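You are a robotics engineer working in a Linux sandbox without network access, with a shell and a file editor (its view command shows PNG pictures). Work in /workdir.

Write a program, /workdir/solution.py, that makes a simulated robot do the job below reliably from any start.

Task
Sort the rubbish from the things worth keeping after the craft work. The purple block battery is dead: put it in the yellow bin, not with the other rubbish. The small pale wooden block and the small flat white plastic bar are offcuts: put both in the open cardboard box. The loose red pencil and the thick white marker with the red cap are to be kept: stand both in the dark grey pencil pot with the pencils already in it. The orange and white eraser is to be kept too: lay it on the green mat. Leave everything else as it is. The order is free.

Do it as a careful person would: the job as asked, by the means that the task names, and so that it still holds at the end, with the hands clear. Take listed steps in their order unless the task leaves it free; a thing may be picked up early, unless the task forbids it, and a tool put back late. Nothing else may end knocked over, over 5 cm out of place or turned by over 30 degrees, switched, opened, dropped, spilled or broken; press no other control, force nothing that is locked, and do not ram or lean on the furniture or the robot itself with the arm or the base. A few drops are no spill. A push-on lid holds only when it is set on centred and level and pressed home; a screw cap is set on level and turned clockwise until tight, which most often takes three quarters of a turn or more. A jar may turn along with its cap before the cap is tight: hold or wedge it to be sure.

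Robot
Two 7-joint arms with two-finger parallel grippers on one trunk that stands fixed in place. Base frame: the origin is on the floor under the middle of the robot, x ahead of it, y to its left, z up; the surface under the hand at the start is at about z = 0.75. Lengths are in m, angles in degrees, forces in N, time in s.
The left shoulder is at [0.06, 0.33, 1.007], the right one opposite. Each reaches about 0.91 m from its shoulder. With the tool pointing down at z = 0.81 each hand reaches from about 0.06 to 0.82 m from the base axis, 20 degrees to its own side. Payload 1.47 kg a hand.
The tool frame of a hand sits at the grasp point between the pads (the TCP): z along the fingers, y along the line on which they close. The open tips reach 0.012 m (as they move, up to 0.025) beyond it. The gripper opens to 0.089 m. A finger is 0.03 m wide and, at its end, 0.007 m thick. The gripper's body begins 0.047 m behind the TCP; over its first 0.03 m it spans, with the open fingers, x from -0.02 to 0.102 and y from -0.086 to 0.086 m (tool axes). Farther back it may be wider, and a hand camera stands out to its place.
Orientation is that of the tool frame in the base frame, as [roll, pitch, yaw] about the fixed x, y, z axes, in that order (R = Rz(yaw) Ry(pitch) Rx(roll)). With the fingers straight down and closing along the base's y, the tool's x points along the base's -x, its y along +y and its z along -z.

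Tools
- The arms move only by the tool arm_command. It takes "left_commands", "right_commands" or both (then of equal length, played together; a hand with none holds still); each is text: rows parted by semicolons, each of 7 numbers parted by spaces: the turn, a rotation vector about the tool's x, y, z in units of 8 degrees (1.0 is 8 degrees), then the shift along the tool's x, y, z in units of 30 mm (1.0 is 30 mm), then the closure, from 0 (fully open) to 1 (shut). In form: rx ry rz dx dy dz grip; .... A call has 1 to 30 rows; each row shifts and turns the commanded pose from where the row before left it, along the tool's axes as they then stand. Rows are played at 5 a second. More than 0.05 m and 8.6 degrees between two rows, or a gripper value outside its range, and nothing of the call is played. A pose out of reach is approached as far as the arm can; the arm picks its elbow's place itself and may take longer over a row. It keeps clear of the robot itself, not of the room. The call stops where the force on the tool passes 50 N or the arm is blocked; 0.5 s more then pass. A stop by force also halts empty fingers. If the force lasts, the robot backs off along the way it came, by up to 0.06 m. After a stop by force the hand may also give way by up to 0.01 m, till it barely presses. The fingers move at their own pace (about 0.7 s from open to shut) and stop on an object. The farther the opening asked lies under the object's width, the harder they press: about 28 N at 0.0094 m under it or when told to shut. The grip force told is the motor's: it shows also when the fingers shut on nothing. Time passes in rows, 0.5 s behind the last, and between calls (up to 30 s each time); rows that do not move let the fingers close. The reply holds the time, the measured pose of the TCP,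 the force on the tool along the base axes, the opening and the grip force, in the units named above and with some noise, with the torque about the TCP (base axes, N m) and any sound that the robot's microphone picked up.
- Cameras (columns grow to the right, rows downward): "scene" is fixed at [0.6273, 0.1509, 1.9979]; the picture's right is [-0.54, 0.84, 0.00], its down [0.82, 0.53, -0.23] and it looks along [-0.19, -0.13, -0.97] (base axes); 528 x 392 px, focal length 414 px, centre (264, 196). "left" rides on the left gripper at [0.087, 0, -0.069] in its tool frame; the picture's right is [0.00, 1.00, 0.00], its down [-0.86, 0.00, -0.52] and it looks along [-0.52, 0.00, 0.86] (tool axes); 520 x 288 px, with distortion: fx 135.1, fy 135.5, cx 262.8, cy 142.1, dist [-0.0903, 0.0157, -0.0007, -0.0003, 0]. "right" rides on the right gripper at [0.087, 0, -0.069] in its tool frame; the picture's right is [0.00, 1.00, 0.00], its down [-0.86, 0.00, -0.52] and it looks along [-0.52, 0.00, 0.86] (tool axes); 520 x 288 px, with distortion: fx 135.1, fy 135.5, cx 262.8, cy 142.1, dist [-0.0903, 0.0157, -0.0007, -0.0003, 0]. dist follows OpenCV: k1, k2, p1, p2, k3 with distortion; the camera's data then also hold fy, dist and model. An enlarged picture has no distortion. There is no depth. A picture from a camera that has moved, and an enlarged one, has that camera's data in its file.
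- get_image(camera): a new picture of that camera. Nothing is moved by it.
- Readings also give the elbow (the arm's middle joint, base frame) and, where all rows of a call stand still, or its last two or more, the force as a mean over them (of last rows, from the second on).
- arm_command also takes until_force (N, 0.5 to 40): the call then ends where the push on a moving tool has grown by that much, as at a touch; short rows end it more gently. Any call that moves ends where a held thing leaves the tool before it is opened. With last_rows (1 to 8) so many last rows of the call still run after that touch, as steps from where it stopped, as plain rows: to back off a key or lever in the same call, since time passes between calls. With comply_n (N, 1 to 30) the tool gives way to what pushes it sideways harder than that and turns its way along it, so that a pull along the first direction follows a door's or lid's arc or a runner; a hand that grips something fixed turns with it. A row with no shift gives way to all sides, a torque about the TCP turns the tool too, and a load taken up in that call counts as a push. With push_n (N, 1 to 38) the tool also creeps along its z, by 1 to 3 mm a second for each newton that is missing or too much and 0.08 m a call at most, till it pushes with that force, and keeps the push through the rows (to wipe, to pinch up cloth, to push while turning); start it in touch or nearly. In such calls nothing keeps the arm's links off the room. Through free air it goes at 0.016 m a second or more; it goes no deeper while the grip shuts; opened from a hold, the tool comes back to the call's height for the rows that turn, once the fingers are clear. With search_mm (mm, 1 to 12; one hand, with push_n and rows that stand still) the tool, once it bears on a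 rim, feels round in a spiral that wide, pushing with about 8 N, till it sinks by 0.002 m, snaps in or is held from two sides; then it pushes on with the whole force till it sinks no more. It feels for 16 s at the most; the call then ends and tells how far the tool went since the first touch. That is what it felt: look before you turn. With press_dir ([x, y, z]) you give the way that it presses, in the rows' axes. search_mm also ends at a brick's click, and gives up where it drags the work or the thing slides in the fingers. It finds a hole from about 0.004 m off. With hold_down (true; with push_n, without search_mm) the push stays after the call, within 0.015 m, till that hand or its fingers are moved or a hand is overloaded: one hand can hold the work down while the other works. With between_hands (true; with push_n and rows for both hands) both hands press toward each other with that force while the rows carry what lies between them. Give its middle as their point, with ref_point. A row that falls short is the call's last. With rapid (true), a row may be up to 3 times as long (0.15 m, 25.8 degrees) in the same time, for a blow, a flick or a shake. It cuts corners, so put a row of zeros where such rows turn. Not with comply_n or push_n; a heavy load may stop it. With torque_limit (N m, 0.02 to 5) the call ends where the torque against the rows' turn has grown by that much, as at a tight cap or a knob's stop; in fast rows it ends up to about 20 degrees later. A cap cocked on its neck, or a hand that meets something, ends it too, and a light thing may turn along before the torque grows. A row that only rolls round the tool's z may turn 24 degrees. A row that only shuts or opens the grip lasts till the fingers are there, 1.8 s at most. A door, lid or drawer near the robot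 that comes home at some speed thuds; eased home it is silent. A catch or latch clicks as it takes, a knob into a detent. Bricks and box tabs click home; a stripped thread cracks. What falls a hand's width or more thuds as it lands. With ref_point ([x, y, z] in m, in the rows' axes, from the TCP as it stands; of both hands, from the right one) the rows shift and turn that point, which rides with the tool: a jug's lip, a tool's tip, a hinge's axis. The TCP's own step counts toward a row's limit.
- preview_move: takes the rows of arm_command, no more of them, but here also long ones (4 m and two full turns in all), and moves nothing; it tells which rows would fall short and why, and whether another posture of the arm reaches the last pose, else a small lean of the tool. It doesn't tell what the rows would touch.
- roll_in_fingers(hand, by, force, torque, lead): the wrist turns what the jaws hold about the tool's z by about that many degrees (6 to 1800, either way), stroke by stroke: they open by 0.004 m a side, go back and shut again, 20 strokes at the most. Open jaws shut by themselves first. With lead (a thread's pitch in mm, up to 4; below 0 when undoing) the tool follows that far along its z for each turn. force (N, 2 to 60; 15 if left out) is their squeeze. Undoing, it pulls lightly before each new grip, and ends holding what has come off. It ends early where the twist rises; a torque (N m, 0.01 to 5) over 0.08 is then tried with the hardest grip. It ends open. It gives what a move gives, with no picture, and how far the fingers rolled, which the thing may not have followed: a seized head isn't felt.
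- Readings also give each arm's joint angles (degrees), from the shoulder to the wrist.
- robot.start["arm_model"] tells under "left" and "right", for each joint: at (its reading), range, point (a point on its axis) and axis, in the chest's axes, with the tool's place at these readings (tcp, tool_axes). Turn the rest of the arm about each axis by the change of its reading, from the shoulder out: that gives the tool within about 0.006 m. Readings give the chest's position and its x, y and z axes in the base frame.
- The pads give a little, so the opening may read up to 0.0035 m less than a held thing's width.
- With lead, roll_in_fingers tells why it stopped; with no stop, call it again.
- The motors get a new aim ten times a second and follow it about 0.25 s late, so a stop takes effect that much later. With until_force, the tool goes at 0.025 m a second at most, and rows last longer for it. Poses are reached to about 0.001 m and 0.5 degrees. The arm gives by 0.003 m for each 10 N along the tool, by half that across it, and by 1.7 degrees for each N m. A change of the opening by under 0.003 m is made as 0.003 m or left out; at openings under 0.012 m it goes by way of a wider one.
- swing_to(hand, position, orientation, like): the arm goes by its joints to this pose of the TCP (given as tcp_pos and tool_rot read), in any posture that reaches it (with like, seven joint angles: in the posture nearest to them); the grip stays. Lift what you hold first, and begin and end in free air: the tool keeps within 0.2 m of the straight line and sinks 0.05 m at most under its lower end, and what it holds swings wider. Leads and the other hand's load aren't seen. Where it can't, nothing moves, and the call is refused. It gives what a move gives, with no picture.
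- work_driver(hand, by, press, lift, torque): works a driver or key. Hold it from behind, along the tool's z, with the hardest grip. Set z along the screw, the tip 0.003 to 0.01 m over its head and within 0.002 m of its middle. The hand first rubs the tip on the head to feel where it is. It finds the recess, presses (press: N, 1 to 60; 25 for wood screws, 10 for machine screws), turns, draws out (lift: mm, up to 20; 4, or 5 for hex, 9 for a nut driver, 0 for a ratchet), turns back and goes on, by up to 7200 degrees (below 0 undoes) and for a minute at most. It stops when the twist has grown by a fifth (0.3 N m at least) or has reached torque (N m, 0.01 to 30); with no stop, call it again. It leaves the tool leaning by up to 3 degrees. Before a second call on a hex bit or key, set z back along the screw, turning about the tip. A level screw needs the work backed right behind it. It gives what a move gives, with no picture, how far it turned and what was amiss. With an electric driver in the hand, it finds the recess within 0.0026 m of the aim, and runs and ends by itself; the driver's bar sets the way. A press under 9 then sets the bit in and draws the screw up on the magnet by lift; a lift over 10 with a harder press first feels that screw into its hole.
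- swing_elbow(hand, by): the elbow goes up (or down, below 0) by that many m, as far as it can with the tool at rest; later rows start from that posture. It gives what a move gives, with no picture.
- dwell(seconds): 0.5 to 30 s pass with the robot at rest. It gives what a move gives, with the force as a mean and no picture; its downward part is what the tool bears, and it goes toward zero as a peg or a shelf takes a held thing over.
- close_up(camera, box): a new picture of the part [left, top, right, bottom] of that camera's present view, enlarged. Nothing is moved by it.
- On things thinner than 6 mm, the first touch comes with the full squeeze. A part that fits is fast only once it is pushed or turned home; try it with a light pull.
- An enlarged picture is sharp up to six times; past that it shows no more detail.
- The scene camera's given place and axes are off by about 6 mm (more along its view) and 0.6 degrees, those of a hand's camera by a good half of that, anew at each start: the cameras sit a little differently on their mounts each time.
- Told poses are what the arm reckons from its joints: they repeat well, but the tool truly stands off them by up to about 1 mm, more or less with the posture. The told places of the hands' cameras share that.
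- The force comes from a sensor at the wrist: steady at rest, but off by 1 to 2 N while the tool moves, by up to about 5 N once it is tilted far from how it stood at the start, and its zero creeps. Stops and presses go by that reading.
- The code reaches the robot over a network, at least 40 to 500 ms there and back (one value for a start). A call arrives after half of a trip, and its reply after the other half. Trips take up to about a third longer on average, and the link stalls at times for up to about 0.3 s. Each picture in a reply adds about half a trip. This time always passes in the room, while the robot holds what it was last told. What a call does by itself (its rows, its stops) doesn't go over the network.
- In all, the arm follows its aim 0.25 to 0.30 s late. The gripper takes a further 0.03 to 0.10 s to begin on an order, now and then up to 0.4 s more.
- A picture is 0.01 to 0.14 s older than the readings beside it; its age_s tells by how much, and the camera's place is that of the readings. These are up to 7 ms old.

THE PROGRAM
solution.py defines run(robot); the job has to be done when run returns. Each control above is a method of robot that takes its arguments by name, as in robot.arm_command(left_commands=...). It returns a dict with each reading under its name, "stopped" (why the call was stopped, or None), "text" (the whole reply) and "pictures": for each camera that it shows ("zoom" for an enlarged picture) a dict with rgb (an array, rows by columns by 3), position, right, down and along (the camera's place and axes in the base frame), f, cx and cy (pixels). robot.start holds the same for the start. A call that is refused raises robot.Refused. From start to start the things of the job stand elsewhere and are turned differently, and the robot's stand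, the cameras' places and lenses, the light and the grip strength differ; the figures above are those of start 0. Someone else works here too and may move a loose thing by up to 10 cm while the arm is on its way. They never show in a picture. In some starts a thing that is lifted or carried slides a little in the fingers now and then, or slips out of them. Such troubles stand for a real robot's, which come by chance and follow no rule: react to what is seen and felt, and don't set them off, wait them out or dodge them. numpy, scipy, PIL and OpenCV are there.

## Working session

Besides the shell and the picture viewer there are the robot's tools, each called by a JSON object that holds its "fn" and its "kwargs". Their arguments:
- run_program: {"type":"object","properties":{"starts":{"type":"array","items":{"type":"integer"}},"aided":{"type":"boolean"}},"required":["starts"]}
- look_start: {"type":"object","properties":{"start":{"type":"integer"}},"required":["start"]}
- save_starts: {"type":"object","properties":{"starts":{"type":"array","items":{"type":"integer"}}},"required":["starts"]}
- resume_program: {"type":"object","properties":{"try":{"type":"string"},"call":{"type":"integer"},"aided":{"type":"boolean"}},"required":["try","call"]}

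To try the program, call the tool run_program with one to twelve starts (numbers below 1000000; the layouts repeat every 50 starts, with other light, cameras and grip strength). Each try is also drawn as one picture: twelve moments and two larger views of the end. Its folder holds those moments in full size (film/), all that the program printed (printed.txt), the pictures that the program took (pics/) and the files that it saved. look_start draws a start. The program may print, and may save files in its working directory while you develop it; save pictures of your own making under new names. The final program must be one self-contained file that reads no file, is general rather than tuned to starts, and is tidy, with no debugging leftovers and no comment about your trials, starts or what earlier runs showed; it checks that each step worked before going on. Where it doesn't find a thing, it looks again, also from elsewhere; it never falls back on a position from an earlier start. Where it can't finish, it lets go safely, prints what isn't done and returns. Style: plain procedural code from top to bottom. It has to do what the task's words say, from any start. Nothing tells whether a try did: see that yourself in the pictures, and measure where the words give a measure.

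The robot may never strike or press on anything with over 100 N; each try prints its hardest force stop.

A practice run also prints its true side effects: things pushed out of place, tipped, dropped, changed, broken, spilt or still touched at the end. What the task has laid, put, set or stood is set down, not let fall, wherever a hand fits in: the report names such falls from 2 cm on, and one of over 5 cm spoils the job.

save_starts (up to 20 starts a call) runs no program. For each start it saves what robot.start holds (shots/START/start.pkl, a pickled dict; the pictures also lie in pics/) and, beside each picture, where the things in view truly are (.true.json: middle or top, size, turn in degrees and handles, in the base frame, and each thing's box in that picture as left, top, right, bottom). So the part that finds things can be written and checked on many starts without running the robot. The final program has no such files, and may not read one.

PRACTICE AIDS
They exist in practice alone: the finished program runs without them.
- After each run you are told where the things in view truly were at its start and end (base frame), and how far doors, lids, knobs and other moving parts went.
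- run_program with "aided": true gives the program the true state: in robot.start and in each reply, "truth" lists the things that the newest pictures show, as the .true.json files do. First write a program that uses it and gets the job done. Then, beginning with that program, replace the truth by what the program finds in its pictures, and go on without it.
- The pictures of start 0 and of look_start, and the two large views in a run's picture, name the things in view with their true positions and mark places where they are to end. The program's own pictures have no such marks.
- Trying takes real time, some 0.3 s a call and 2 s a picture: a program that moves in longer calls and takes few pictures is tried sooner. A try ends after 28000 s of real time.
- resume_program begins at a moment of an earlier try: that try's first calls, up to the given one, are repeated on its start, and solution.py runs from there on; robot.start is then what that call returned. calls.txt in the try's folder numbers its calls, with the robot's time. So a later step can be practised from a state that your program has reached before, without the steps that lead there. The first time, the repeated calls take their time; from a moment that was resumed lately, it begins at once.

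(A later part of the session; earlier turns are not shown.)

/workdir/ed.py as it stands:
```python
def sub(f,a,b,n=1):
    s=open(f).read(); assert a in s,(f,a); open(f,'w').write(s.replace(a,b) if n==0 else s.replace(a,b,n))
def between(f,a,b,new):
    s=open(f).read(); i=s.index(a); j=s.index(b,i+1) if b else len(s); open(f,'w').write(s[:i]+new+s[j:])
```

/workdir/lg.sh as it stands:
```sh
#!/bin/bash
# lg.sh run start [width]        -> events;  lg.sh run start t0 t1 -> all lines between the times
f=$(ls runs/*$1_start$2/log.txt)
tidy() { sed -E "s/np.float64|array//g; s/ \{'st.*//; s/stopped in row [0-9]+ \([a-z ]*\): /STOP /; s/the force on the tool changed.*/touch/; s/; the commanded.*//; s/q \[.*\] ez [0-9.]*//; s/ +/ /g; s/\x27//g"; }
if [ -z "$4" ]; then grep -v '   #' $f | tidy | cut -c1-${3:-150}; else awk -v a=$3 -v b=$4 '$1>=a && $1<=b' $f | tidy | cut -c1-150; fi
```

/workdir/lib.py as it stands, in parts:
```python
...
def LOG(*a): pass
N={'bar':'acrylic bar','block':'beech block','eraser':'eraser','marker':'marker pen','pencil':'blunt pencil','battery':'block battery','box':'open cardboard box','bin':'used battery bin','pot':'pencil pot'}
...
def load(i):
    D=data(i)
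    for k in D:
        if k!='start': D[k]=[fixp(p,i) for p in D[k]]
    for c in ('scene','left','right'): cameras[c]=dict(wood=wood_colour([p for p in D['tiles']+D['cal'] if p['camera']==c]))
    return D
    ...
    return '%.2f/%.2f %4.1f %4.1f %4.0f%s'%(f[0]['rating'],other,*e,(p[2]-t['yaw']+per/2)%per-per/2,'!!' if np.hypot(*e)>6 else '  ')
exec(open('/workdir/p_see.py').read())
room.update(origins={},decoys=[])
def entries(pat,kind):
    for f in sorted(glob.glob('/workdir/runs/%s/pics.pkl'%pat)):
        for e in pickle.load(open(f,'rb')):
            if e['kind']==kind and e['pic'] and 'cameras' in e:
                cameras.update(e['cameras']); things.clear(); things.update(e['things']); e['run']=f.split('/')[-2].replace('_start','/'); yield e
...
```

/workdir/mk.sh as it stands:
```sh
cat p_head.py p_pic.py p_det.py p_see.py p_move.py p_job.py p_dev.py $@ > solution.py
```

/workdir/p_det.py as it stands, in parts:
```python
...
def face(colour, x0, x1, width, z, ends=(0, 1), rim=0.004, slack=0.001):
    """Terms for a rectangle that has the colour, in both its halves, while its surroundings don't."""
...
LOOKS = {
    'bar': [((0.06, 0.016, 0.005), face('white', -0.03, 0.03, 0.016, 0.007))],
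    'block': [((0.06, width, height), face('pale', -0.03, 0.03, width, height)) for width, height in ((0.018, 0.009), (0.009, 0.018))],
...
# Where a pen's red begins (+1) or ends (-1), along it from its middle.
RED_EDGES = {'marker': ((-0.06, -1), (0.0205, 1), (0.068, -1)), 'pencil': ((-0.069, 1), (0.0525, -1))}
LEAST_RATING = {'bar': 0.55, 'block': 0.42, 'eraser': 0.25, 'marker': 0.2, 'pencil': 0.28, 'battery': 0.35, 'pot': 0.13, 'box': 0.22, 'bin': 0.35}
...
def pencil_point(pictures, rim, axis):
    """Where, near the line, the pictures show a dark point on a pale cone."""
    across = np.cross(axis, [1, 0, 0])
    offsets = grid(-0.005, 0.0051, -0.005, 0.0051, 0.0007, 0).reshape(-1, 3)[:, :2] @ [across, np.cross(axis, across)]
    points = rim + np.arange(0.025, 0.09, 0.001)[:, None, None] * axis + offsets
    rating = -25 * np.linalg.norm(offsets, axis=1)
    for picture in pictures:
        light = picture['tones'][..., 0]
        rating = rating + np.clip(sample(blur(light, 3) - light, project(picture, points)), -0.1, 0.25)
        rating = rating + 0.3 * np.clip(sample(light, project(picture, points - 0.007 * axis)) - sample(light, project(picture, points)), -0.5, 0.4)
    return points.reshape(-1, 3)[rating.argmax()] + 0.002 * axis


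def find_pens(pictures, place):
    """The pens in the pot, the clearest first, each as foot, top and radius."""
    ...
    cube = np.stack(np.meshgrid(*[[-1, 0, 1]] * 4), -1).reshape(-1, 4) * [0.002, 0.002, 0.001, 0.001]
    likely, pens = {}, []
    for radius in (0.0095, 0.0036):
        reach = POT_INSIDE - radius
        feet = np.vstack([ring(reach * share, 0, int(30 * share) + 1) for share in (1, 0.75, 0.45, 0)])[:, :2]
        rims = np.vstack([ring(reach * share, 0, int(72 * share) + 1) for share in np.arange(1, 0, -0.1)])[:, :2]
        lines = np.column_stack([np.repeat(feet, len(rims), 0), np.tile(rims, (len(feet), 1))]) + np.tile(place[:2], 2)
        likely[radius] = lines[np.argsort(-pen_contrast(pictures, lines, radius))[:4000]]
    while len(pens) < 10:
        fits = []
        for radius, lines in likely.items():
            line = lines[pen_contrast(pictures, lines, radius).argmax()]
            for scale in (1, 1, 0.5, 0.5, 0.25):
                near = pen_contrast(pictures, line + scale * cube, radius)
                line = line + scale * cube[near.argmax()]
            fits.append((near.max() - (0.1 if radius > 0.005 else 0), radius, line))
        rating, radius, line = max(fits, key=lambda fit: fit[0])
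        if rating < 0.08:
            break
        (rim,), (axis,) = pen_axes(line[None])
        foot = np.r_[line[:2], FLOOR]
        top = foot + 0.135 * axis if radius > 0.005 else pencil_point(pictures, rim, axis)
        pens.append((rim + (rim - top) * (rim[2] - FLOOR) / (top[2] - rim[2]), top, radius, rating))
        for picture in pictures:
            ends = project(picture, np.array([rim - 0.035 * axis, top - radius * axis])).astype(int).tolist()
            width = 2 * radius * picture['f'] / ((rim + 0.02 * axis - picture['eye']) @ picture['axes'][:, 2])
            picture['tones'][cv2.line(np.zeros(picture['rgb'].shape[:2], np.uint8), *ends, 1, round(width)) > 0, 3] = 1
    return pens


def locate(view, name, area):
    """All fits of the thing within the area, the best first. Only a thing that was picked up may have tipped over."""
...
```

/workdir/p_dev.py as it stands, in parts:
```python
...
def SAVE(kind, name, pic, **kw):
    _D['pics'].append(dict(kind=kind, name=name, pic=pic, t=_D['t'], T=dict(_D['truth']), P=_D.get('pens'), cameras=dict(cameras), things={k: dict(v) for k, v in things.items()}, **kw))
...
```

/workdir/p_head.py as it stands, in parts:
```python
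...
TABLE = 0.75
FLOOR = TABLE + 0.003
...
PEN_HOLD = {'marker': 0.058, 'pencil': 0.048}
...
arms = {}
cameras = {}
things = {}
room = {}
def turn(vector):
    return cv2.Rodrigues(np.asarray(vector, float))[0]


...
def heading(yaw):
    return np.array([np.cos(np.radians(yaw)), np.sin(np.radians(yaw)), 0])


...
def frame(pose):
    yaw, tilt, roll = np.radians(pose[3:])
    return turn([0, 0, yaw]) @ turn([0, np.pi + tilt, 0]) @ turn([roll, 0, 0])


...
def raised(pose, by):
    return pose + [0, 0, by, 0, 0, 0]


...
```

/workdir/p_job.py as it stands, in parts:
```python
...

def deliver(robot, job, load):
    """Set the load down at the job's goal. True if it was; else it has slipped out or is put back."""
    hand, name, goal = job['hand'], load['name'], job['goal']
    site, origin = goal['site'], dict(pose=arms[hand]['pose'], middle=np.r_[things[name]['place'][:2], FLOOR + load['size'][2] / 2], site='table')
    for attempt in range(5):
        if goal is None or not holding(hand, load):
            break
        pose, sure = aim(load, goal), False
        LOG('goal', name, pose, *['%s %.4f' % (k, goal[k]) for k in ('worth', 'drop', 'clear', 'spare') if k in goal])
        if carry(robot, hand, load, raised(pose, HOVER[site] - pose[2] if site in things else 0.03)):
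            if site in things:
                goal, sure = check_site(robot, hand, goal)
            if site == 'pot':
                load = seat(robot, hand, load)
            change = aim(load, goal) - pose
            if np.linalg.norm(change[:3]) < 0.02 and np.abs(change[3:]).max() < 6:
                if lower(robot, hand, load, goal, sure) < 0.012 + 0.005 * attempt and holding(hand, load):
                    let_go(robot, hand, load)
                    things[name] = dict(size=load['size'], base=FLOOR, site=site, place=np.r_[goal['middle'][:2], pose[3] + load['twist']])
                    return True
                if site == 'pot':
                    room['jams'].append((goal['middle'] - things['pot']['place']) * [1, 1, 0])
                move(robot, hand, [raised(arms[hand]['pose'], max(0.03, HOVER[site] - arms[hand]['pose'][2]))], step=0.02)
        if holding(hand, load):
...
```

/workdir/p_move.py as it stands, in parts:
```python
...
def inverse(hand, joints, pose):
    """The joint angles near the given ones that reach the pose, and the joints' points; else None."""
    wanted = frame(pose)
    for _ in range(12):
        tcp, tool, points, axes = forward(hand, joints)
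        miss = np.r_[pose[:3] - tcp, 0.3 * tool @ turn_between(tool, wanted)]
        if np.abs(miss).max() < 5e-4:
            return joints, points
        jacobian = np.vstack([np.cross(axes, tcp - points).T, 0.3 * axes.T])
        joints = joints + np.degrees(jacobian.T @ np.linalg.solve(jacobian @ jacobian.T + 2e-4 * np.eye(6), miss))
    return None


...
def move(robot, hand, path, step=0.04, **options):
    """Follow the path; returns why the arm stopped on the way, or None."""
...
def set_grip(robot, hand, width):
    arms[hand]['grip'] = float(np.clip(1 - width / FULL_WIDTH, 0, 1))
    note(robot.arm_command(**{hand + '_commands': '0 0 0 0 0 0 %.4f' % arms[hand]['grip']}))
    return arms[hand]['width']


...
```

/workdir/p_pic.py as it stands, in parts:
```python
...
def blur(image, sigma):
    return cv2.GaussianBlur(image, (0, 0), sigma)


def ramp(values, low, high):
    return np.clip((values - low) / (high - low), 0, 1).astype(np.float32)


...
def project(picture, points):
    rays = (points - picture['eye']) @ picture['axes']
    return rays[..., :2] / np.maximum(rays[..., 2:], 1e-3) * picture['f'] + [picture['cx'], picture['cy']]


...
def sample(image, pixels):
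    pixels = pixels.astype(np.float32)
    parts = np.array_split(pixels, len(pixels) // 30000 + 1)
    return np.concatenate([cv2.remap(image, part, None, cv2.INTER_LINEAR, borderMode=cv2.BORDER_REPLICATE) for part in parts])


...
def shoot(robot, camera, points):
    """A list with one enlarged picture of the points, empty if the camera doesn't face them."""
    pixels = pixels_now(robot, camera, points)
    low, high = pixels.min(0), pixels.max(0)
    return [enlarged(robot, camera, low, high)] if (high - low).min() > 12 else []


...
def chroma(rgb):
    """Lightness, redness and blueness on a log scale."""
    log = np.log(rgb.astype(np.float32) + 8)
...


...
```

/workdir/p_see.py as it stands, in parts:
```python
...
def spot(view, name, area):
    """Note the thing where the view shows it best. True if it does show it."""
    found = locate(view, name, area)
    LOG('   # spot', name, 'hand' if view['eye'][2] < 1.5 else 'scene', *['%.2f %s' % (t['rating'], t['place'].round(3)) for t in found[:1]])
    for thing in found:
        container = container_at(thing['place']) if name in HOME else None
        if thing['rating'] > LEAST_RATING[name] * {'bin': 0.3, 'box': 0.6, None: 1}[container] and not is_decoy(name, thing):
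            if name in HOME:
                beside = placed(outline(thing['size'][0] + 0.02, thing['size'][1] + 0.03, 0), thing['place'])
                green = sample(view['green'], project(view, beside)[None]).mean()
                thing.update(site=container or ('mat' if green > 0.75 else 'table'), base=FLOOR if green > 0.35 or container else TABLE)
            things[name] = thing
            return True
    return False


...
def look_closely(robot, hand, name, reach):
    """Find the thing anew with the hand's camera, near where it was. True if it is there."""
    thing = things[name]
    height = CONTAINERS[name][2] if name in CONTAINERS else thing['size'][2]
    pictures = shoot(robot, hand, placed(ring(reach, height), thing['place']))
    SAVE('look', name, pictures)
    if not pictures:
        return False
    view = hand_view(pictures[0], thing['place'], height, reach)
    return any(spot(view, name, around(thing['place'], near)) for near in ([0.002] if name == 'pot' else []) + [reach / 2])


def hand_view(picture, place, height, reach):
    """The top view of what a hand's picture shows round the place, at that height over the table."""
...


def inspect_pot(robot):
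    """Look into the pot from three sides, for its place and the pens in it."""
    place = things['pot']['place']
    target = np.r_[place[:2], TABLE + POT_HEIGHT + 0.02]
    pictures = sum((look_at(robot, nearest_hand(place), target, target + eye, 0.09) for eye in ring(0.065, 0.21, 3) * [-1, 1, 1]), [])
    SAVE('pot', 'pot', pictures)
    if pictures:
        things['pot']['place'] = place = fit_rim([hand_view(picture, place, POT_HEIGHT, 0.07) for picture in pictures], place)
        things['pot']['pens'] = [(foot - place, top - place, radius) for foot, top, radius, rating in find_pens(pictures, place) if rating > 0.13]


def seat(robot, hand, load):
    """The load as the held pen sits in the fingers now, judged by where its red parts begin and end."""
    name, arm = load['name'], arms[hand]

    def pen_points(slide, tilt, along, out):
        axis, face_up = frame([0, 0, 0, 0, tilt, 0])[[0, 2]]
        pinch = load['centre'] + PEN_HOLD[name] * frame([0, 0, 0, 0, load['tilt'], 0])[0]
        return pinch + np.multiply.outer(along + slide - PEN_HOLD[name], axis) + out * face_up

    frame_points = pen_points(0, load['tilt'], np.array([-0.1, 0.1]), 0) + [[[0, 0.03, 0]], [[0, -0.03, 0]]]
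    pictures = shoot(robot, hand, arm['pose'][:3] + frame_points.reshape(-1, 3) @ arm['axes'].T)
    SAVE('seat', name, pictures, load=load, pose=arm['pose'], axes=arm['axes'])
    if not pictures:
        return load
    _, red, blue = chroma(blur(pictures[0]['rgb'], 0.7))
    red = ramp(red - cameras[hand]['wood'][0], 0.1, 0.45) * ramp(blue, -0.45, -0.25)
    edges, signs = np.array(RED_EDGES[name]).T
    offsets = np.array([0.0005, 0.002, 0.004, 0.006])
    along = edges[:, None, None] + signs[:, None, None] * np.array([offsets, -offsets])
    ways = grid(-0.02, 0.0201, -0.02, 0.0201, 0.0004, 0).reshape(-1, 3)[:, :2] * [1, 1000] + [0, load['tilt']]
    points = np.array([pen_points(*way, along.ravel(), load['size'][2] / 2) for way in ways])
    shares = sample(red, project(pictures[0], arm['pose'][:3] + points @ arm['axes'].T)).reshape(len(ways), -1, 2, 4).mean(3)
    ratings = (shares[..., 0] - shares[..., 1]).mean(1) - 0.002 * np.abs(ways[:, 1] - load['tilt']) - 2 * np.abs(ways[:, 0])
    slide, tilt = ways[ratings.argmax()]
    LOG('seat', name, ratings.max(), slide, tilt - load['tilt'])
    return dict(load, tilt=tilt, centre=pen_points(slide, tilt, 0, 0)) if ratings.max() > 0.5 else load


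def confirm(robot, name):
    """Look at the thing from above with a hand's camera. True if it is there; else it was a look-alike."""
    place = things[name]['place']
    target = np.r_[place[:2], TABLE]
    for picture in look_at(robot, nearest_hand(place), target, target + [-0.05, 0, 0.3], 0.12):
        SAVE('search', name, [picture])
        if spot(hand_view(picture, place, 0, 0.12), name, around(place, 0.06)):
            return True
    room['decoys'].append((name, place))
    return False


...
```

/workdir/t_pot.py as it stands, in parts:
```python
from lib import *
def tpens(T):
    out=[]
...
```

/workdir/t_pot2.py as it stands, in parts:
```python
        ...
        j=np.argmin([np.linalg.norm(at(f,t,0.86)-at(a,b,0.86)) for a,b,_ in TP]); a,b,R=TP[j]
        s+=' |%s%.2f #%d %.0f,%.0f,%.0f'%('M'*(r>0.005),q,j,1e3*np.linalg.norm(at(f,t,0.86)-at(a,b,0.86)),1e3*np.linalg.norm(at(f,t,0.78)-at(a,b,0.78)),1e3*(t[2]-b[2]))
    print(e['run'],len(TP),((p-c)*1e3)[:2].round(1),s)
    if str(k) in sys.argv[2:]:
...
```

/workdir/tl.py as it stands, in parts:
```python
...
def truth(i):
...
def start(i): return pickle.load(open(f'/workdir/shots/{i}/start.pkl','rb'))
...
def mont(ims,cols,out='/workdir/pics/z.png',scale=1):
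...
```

```bash
cd /workdir && grep -h -E 'cal |pens ' runs/015_start*/log.txt | cut -c8-200 | sed -E 's/\[[0-9, ]*\] //' | tr '\n' '|'; echo; for s in 5 11 12 13; do grep -h -E '(err|WRONG) .* hand' runs/015_start$s/log.txt | sed -E 's/.*(err|WRONG) (...)[a-z]* hand [0-9.]* /\2/; s/ +/ /g' | tr '\n' ' '; echo; done; ./lg.sh 015 12 120 | awk '$1>425 && $1<545' | grep -v carry; python3 t_pot2.py '015*' | sed -E 's/ [0-9]+,([0-9]+),-?[0-9]+/ \1/g; s/0\././g' | cut -c1-20,60-
```

```text
cal 0.0002|pens 8 [-0.3 -0.7]|pens 9 [-0.6 -1. ]|pens 10 [-0.9 -0.7]|cal 0.0003|pens 8 [-0.6 -1.8]|pens 7 [-1.  -1.1]|cal 0.0001|pens 9 [ 0.1 -0.3]|pens 9 [ 0.1 -0.3]|pens 8 [ 0.4 -0.3]|cal 0.0002|pens 8 [-0.8  0.6]|pens 8 [-0.2  0.9]|pens 8 [-0.5  0.9]|
bat[ 0.6 0.1 -6.1] bin[ 1.1 -3. 0.2] bat[-0.9 -0.8 -1. ] bar[-0.8 -0.1 -0.6] box[0.2 2.9 0. ] bar[-1.9 -0.3 -0.3] blo[-1.4 -0.5 -0.3] box[0.4 4. 0. ] blo[-3.5 -0.5 -1.1] era[-1. 0.3 -0.1] era[-0.8 -0.4 -0.2] mar[-1.3 3.7 -1.6] mar[ 0.7 -1.1 -1.3] pot[-0.3 0.2 0. ] pen[-1.9 0.3 -0.7] pen[-0.5 1.1 -0. ] pot[-0.9 -0.1 0. ] 
bat[-0.1 0.5 -1.2] bin[ 3.9 -4.3 0.3] bat[-1.7 1.1 -3.4] bar[-1.2 -0.3 -0.5] box[-0.9 -3.6 -1. ] bar[-1.1 -1.2 -0.5] blo[-0.5 -0.6 -0.2] blo[ 1.2 2.6 -1. ] era[ 0.1 -0.6 0.3] era[-0.9 -0.1 0.2] mar[ 1.9 -1.9 -1.2] pot[-2.4 0.5 0. ] pot[-2.6 -0.8 0. ] pen[-2.2 1.5 -0. ] pot[-0.2 2.1 0. ] 
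bat[ 1.7 -0.1 2.8] bin[-6.3 -6.1 0.7] bat[0.4 0.8 2.4] bar[-0.9 -4.2 -0.1] box[-1.9 5. -2. ] bar[-0.6 -0.4 -0.3] blo[-3.3 -3. 1.1] box[-0.4 -0.7 0. ] blo[-1.5 -3.6 1.8] era[-1.1 -2.5 1.8] era[-0.9 -2.8 2.3] era[ 0. -3.1 0.5] era[-1.2 -2.4 0.2] mar[ 2. -3.1 0.7] mar[ 2.9 -4.3 -0.5] pot[-4.1 -3.3 0. ] pen[ -8.7 -17.2 -179.7] pen[1.2 1.1 1. ] pen[ -8.3 -17.2 -179.6] pen[1.1 1. 0.6] pen[ -8.6 -17.5 -179.7] pen[0.7 0.5 0.9] pen[ -8.4 -17.4 -179.7] pen[0.9 0.5 0.9] pen[ -8.6 -17.1 -179.7] pen[1. 0.8 0.8] pen[ -8.5 -17.2 -179.7] pen[0.7 0.5 0.8] 
bat[-0.6 -1.2 2.4] bin[-1.9 -3.2 0.1] bar[-0.3 -1.2 -0.5] box[ 3.5 -2.9 0. ] bar[ 0.1 -1.5 -1. ] blo[-0.3 -1.4 -1. ] box[ 3.2 -3.4 0. ] blo[-1.4 1.9 -0.6] era[-0.6 -1. 0.7] era[-0.9 -1.1 0.3] mar[ 1.1 0.6 -0.7] mar[ 0. 1. -0.5] pot[-0.3 0. 0. ] pen[ 1.1 -0.8 -1.1] pot[ 1.4 -1.1 0. ] pot[ 0.8 -2.4 0. ] 
 434.2 WRONG pot hand 0.21 [-4.1 -3.3 0. ]
 434.2 site pot [-0.0035 -0.0016 0. ]
 434.2 seat marker 0.8321 0.0004 4.0
 443.2 MOVED pencil pot [0.53, 0.05, 0.797] -90.0 -> [0.537, 0.048, 0.797] -79.0 0 hand 0.12
 444.9 lowered marker -0.0002 0.0199
 445.9 MOVED marker pen [0.539, 0.032, 0.838] -129.0 -> [0.539, 0.029, 0.822] -10.0 91 hand 0.09
 461.2 pens 7 [4, 4, 10, 4, 4, 4, 4] [-1. -1.1]
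 468.9 unseen marker scene
 468.9 DONE marker
 468.9 job pencil left [ 0.3926 0.0403 0.7764 62.8308 0. 0. ] (0, 0, 0) 0.03 table
 490.6 WRONG pencil hand 0.68 [ -8.7 -17.2 -179.7]
 490.6 job pencil left [ 0.3563 -0.0266 0.7779 242.3177 55. 0. ] (0, 55, 0) 0.03 pot
 515.4 job pencil left [ 0.3942 0.0451 0.7764 63.0223 0. 0. ] (0, 0, 0) 0.03 table
 525.8 WRONG pencil hand 0.70 [ -8.3 -17.2 -179.6]
 525.8 job pencil left [ 0.3567 -0.0266 0.7779 242.3802 55. 0. ] (0, 55, 0) 0.03 pot
015/11 6 [-.3 -.7]   |.32 #0 3 |.24 #4 3 |.16 #4 36 |.14 #3 18
015/11 7 [-.6 -1. ]  1 |.33 #3 2 |.30 #0 7 |.28 #4 3 |.16 #3 41 |.17 #1 13 |.08 #6 27
015/11 8 [-.9 -.7]  5 |.29 #0 24 |.24 #3 1 |.25 #4 3 |.27 #0 7 |.14 #3 42 |.16 #7 8
015/12 6 [-.6 -1.8]  0 |.29 #0 11 |.20 #4 1 |.13 #4 33 |.11 #0 34 |.13 #2 22 |.12 #4 43
015/12 7 [-1.  -1.1]#5 4 |.32 #4 9 |.20 #3 7 |.13 #0 19 |.09 #3 25 |.11 #4 14 |.12 #1 32
015/13 6 [ .1 -.3]   |.40 #4 4 |.36 #0 8 |.20 #4 43 |.15 #3 42 |.14 #3 22 |.10 #4 16
015/13 7 [ .1 -.3]   |.33 #0 3 |M.23 #6 7 |.21 #2 3 |.15 #4 39 |.15 #3 26 |.12 #4 26
015/13 8 [ .4 -.3]  3 |.33 #0 8 |.37 #4 1 |.22 #0 25 |.10 #7 3 |.17 #5 49 |.09 #0 33
015/5 6 [-.8  .6]  ||.40 #0 3 |.35 #4 1 |.17 #4 37 |.13 #3 22 |.11 #3 28 |.11 #4 21
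015/5 7 [-.2  .9]  | |M.35 #6 7 |.33 #4 3 |.11 #2 26 |.14 #2 2 |.11 #3 29 |.18 #5 47
015/5 8 [-.5  .9]  ||.34 #4 2 |M.33 #6 8 |.14 #7 4 |.18 #2 2 |.11 #4 29 |.12 #4 42
```

```bash
cd /workdir && cat > t_s.py <<'EOF'
from lib import *
import lib
ims=[]
for e in entries(sys.argv[1],'seat'):
    n=e['name'];hand=e['pic'][0]['camera'];arms[hand]=dict(pose=e['pose'],axes=e['axes'])
    lib.shoot=lambda *a:e['pic']; lib.SAVE=lambda *a,**k:0; out=[]; lib.LOG=lambda *a:out.extend(a[2:])
    l=seat(None,hand,e['load']); c=np.array(e['T'][N[n]]['centre']); H=turn([0,0,np.radians(e['pose'][3])])
    err=[((e['pose'][:3]+e['axes']@q['centre']-c)@H*1e3).round(1) for q in (e['load'],l)]
    print(e['run'],n,np.round(out,3),*err)
    if e['run'][4:] in sys.argv[2:] and n=='pencil':
        _,r,b=chroma(blur(e['pic'][0]['rgb'],0.7)); ims+=[e['pic'][0]['rgb'][:,200:320],(ramp(r-cameras[hand]['wood'][0],0.1,0.45)*ramp(b,-0.45,-0.25))[:,200:320]*255]
if ims:
    e=[e for e in entries('015_start12','look') if e['name']=='pencil'][0]; ims.append(e['pic'][0]['rgb'][:,200:320]); mont(ims,9)
EOF
python3 t_s.py '01[45]*' 13 5
```

```text
014/6 marker [0.837 0.002 0.8  ] [-0.1  1.8 -1. ] [0.7 1.8 1.4]
014/8 marker [0.87  0.003 0.8  ] [ 0.5  0.5 -3.5] [ 1.3  0.5 -0.7]
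014/8 pencil [0.746 0.002 0.8  ] [-0.6 -0.8 -2.1] [ 0.1 -0.8  0.3]
014/8 pencil [ 0.67 -0.    6.  ] [-4.7  0.3  0.3] [0.3 0.3 0.2]
014/8 pencil [ 0.622 -0.01   3.2  ] [ 0.9  0.4 -0.3] [ 4.1  0.4 -9.9]
014/8 pencil [ 0.723 -0.002  0.   ] [  3.5   0.5 -10. ] [  3.5   0.5 -12.4]
014/8 pencil [0.824 0.001 0.8  ] [  3.1   0.1 -12.8] [  3.8   0.  -11.6]
015/11 marker [0.8   0.001 1.6  ] [-0.1  1.3 -2.6] [ 1.5  1.3 -1.4]
015/11 marker [0.855 0.    0.8  ] [ 0.8  1.1 -0.5] [ 1.6  1.1 -0.1]
015/11 pencil [0.817 0.003 2.4  ] [-1.7  0.3 -2.1] [0.2 0.3 0.8]
015/12 marker [0.832 0.    4.   ] [ 0.6  0.6 -4.3] [ 4.6  0.6 -3.8]
015/13 marker [0.886 0.002 1.2  ] [-0.6  0.8 -2.3] [ 0.6  0.8 -0.7]
015/13 pencil [  0.834  -0.003 -11.2  ] [ 0.  -0.4 -0.3] [-9.9 -0.4 -2.6]
015/13 pencil [ 0.797  0.004 13.2  ] [-9.5 -0.6 -5.1] [ 0.7 -0.6 -0.4]
015/13 pencil [ 0.675 -0.018  5.6  ] [ 1.8  0.1 -0.1] [  8.2   0.1 -17.3]
015/5 marker [0.887 0.002 0.8  ] [-1.3  1.2 -2. ] [-0.6  1.3  0.4]
015/5 pencil [ 0.753 -0.01   5.6  ] [-0.2 -0.  -0.8] [  5.4  -0.  -10.1]
```

View /workdir/pics/z.png

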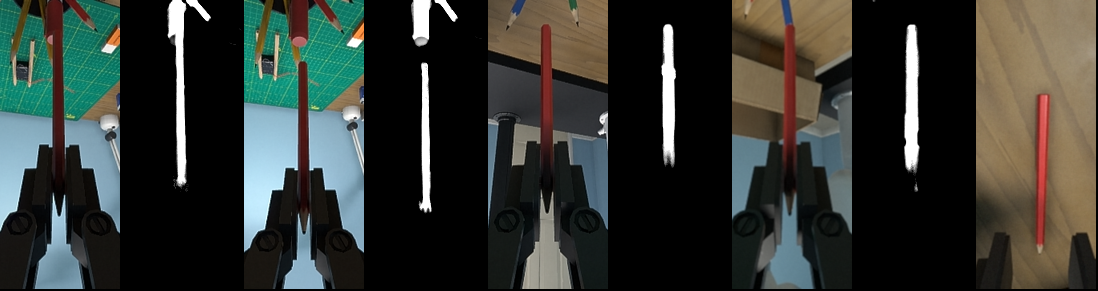

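```bash
cd /workdir && python3 - <<'EOF'
from ed import *
f='p_see.py'
between(f,"def seat(","def confirm(",'''def seat(robot, hand, load):
    """The load as the held pen sits now, if the ends of its red parts show that it has slid or swung in the fingers."""
    name, arm, radius = load['name'], arms[hand], load['size'][2] / 2
    pinch = load['centre'] + PEN_HOLD[name] * frame([0, 0, 0, 0, load['tilt'], 0])[0]

    def pen_points(slide, swing, along, out):
        axis, _, face_up = frame([0, 0, 0, 0, load['tilt'] + swing, 0])
        return pinch + np.multiply.outer(along + slide - PEN_HOLD[name], axis) + out * face_up

    bounds = np.vstack([pen_points(0, swing, np.array([-0.09, 0.09]), 0) + [0, swing / 1000, 0] for swing in (-30, 30)])
    pictures = shoot(robot, hand, arm['pose'][:3] + bounds @ arm['axes'].T)
    SAVE('seat', name, pictures, load=load, pose=arm['pose'], axes=arm['axes'])
    _, red, blue = chroma(blur(pictures[0]['rgb'], 0.7))
    red = ramp(red - cameras[hand]['wood'][0], 0.1, 0.45) * ramp(blue, -0.45, -0.25)
    edges, signs = np.array(RED_EDGES[name]).T
    along = edges[:, None, None] + signs[:, None, None] * np.outer([1, -1], [0.0005, 0.002, 0.004, 0.006])
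    slides = np.arange(-0.02, 0.0201, 0.0005) if len(edges) > 1 else [0]
    ways = np.array([(slide, swing) for slide in slides for swing in np.arange(-30, 30.1, 0.5)])
    points = np.array([pen_points(*way, along.ravel(), radius) for way in ways])
    on, left, right = (sample(red, project(pictures[0], arm['pose'][:3] + (points + [0, y, 0]) @ arm['axes'].T))
                       for y in (0, radius + 0.003, -radius - 0.003))
    shares = np.maximum(0, on - np.maximum(left, right)).reshape(len(ways), -1, 2, 4).mean(3)
    ratings = (shares[..., 0] - shares[..., 1]).mean(1)
    small = (np.abs(ways) < [0.006, 4.5]).all(1)
    LOG('seat', name, ratings.max(), *(ways[ratings.argmax()] if ratings.max() > max(0.6, ratings[small].max() + 0.25) else [0, 0]), ratings[small].max(), *ways[ratings.argmax()])
    if ratings.max() < max(0.6, ratings[small].max() + 0.25):
        return load
    slide, swing = ways[ratings.argmax()]
    return dict(load, tilt=load['tilt'] + swing, centre=pen_points(slide, swing, 0, 0))


''')
sub('p_det.py',"'pencil': ((-0.069, 1), (0.0525, -1))}","'pencil': ((-0.069, 1),)}")
sub(f,"""    found = locate(view, name, area)
""","""    found = locate(view, name, area)
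    if name in PEN_HOLD and name in things:
        known = heading(things[name]['place'][2])
        found.sort(key=lambda thing: -thing['rating'] * (1.7 if heading(thing['place'][2]) @ known > 0.9 else 1))
""")
sub(f,"""    view = hand_view(pictures[0], thing['place'], height, reach)
""","""    lowered = dict(pictures[0], eye=pictures[0]['eye'] - [0, 0, thing.get('base', TABLE) - TABLE])
    view = hand_view(lowered, thing['place'], height, reach)
""")
sub('p_det.py',"face('white', -0.03, 0.03, 0.016, 0.007)","face('white', -0.03, 0.03, 0.016, 0.005)")
f='p_job.py'
sub(f,"def deliver(robot, job, load):","def deliver(robot, job, taken):")
sub(f,"    hand, name, goal = job['hand'], load['name'], job['goal']\n","    hand, name, goal, load = job['hand'], taken['name'], job['goal'], taken\n")
sub(f,"load = seat(robot, hand, load)","load = seat(robot, hand, taken)")
sub(f,"np.abs(change[3:]).max() < 6:","abs(change[3]) < 6 and abs(change[4]) < 3:")
f='p_det.py'
sub(f,"    return points.reshape(-1, 3)[rating.argmax()] + 0.002 * axis","    room['q']=rating.max()\n    return points.reshape(-1, 3)[rating.argmax()] + 0.002 * axis")
sub(f,"top, radius, rating))\n        for picture","top, radius, (rating,room['q'],np.degrees(np.arccos(axis[2])))))\n        for picture")
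sub('t_s.py',"print(e['run'],n,np.round(out,3),*err)","print(e['run'],n[0],np.round(out,3)[[0,3,4,5]],'CHG' if any(out[1:3]) else '',end='|')")
sub('t_pot2.py',"        s+=' |%s%.2f","        ok=np.linalg.norm(at(f,t,0.86)-at(a,b,0.86))<0.006 and np.linalg.norm(at(f,t,0.80)-at(a,b,0.80))<0.014; ALL.append((ok,r>0.005,*q,1e3*(t[2]-b[2]))); q=q[0]\n        s+=' |%s%.2f")
sub('t_pot2.py',"ims=[]\n","ims=[];ALL=[]\n")
sub('t_pot2.py',"    print(e['run'],len","    0 and print(e['run'],len")
open('t_pot2.py','a').write('''A=np.array(ALL); A=A[A[:,1]==0]
for ok in (1,0):
    B=A[(A[:,0]==ok)&(A[:,2]<0.33)]; B=B[np.argsort(-B[:,2])]; print(ok,(A[:,0]==ok).sum(),' '.join('%d/%d/%d'%(b[2]*100,b[3]*100,b[4]) for b in B))
print(np.percentile(A[A[:,0]==1,5],[0,5,25,50,75,95,100]))
''')
EOF
python3 t_s.py '01[45]*' | tr -s ' '; echo; python3 t_pot2.py '01[45]*'
```

```text
014/6 m [0.838 0.838 0.003 0.5 ] |014/8 m [0.871 0.871 0.003 1. ] |014/8 p [0.886 0.886 0. 2. ] |014/8 p [0.867 0.379 0. 6. ] CHG|014/8 p [ 0.872 0.872 0. -0.5 ] |014/8 p [ 0.872 0.872 0. -1. ] |014/8 p [0.841 0.841 0. 1. ] |015/11 m [0.802 0.802 0.002 1.5 ] |015/11 m [0.845 0.845 0.001 0.5 ] |015/11 p [0.961 0.961 0. 3.5 ] |015/12 m [0.846 0.846 0.001 4. ] |015/13 m [0.893 0.893 0.002 1.5 ] |015/13 p [0.645 0.645 0. 3. ] |015/13 p [ 0.848 0.142 0. 15. ] CHG|015/13 p [ 0.874 0.874 0. -1.5 ] |015/5 m [0.898 0.898 0.003 1. ] |015/5 p [0.884 0.884 0. 1.5 ] |
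1 96 32/101/24 32/50/22 32/68/26 30/77/30 29/110/29 29/78/29 29/64/26 29/57/29 29/102/29 29/65/19 29/101/28 27/106/28 27/66/23 26/47/21 26/101/22 24/109/29 24/97/22 24/48/20 23/99/22 22/109/29 20/110/30 20/61/29 19/58/27 19/109/29 18/108/31 16/80/10 14/103/9 13/109/30 13/62/12 9/94/15
0 50 28/57/11 23/54/28 21/72/13 20/58/11 17/79/14 17/70/12 17/64/12 17/53/10 16/74/13 16/41/14 16/59/12 15/57/12 15/60/13 15/66/7 15/58/10 14/74/14 14/68/8 14/69/7 14/63/14 14/71/14 13/43/16 13/55/9 13/95/3 13/76/6 13/58/12 13/50/14 13/52/15 12/69/14 12/71/13 12/28/9 11/45/10 11/30/9 11/24/11 11/57/15 11/61/13 11/54/11 11/26/12 11/61/12 10/33/10 10/25/11 10/33/9 10/71/10 10/29/10 10/29/9 9/25/11 9/52/10 9/71/10 8/37/11 8/29/13 8/68/13
[-10.04   -6.885  -4.922  -2.821  -1.138  12.208  25.773]
```

```bash
cd /workdir && python3 - <<'EOF'
from ed import *
f='p_det.py'
sub(f,"    room['q']=rating.max()\n    return points.reshape(-1, 3)[rating.argmax()] + 0.002 * axis","    return points.reshape(-1, 3)[rating.argmax()] + 0.005 * axis")
sub(f,"        pens.append((rim + (rim - top) * (rim[2] - FLOOR) / (top[2] - rim[2]), top, radius, (rating,room['q'],np.degrees(np.arccos(axis[2])))))\n",
"""        leaning = axis[2] < 0.955
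        if rating > (0.11 if leaning else 0.24 if radius < 0.005 else 0.17):
            pens.append((rim + (rim - top) * (rim[2] - FLOOR) / (top[2] - rim[2]), top, radius))
""")
sub(f,"    while len(pens) < 10:\n","    for _ in range(12):\n")
sub(f,"if rating < 0.08:","if rating < 0.09:")
sub('p_see.py',"[(foot - place, top - place, radius) for foot, top, radius, rating in find_pens(pictures, place) if rating > 0.13]","[(foot - place, top - place, radius) for foot, top, radius in find_pens(pictures, place)]")
open('p_drop.py','w').write('''
_carry = carry
_dropped = set()
def carry(robot, hand, load, end):
    n = load['name']; variant = int(robot.start['pictures']['scene']['position'][0] * 1e4) % 2
    variant = VARIANT.get(round(things['pot']['place'][1] * 20), 0)
    if n in _dropped or (n in PEN_HOLD and end[4] > 0):
        return _carry(robot, hand, load, end)
    _dropped.add(n)
    over = (n, variant) in (('battery', 1), ('block', 0), ('bar', 2), ('battery', 2))
    if over:
        _carry(robot, hand, load, end + [0, 0, 0, 20, 10, 0])
    else:
        s = arms[hand]['pose']; mid = s + (end - s) * (0.7 if n in PEN_HOLD else 0.3); mid[:2] = s[:2] * 0.6 + np.array([0.4, -0.05]) * 0.4
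        mid[2] = 0.93 if n in PEN_HOLD else 0.87; mid[5] = 0 if n in PEN_HOLD else 35
        move(robot, hand, [raised(s, mid[2] - s[2]), mid])
    LOG('TESTDROP failed', n, over)
    set_grip(robot, hand, 0.06); set_grip(robot, hand, 0)
    return False
VARIANT = {1: 0, 2: 1, 3: 2}
''')
EOF
sh mk.sh p_drop.py; python3 -c "
from tl import *
print([(i,truth(i)['pencil pot']['centre'][:2]) for i in range(14,24)])"
```

```text
[(14, [0.53, 0.1]), (15, [0.48, 0.15]), (16, [0.53, 0.1]), (17, [0.53, 0.1]), (18, [0.53, 0.15]), (19, [0.53, 0.1]), (20, [0.48, 0.15]), (21, [0.48, 0.15]), (22, [0.53, 0.05]), (23, [0.58, 0.05])]
```

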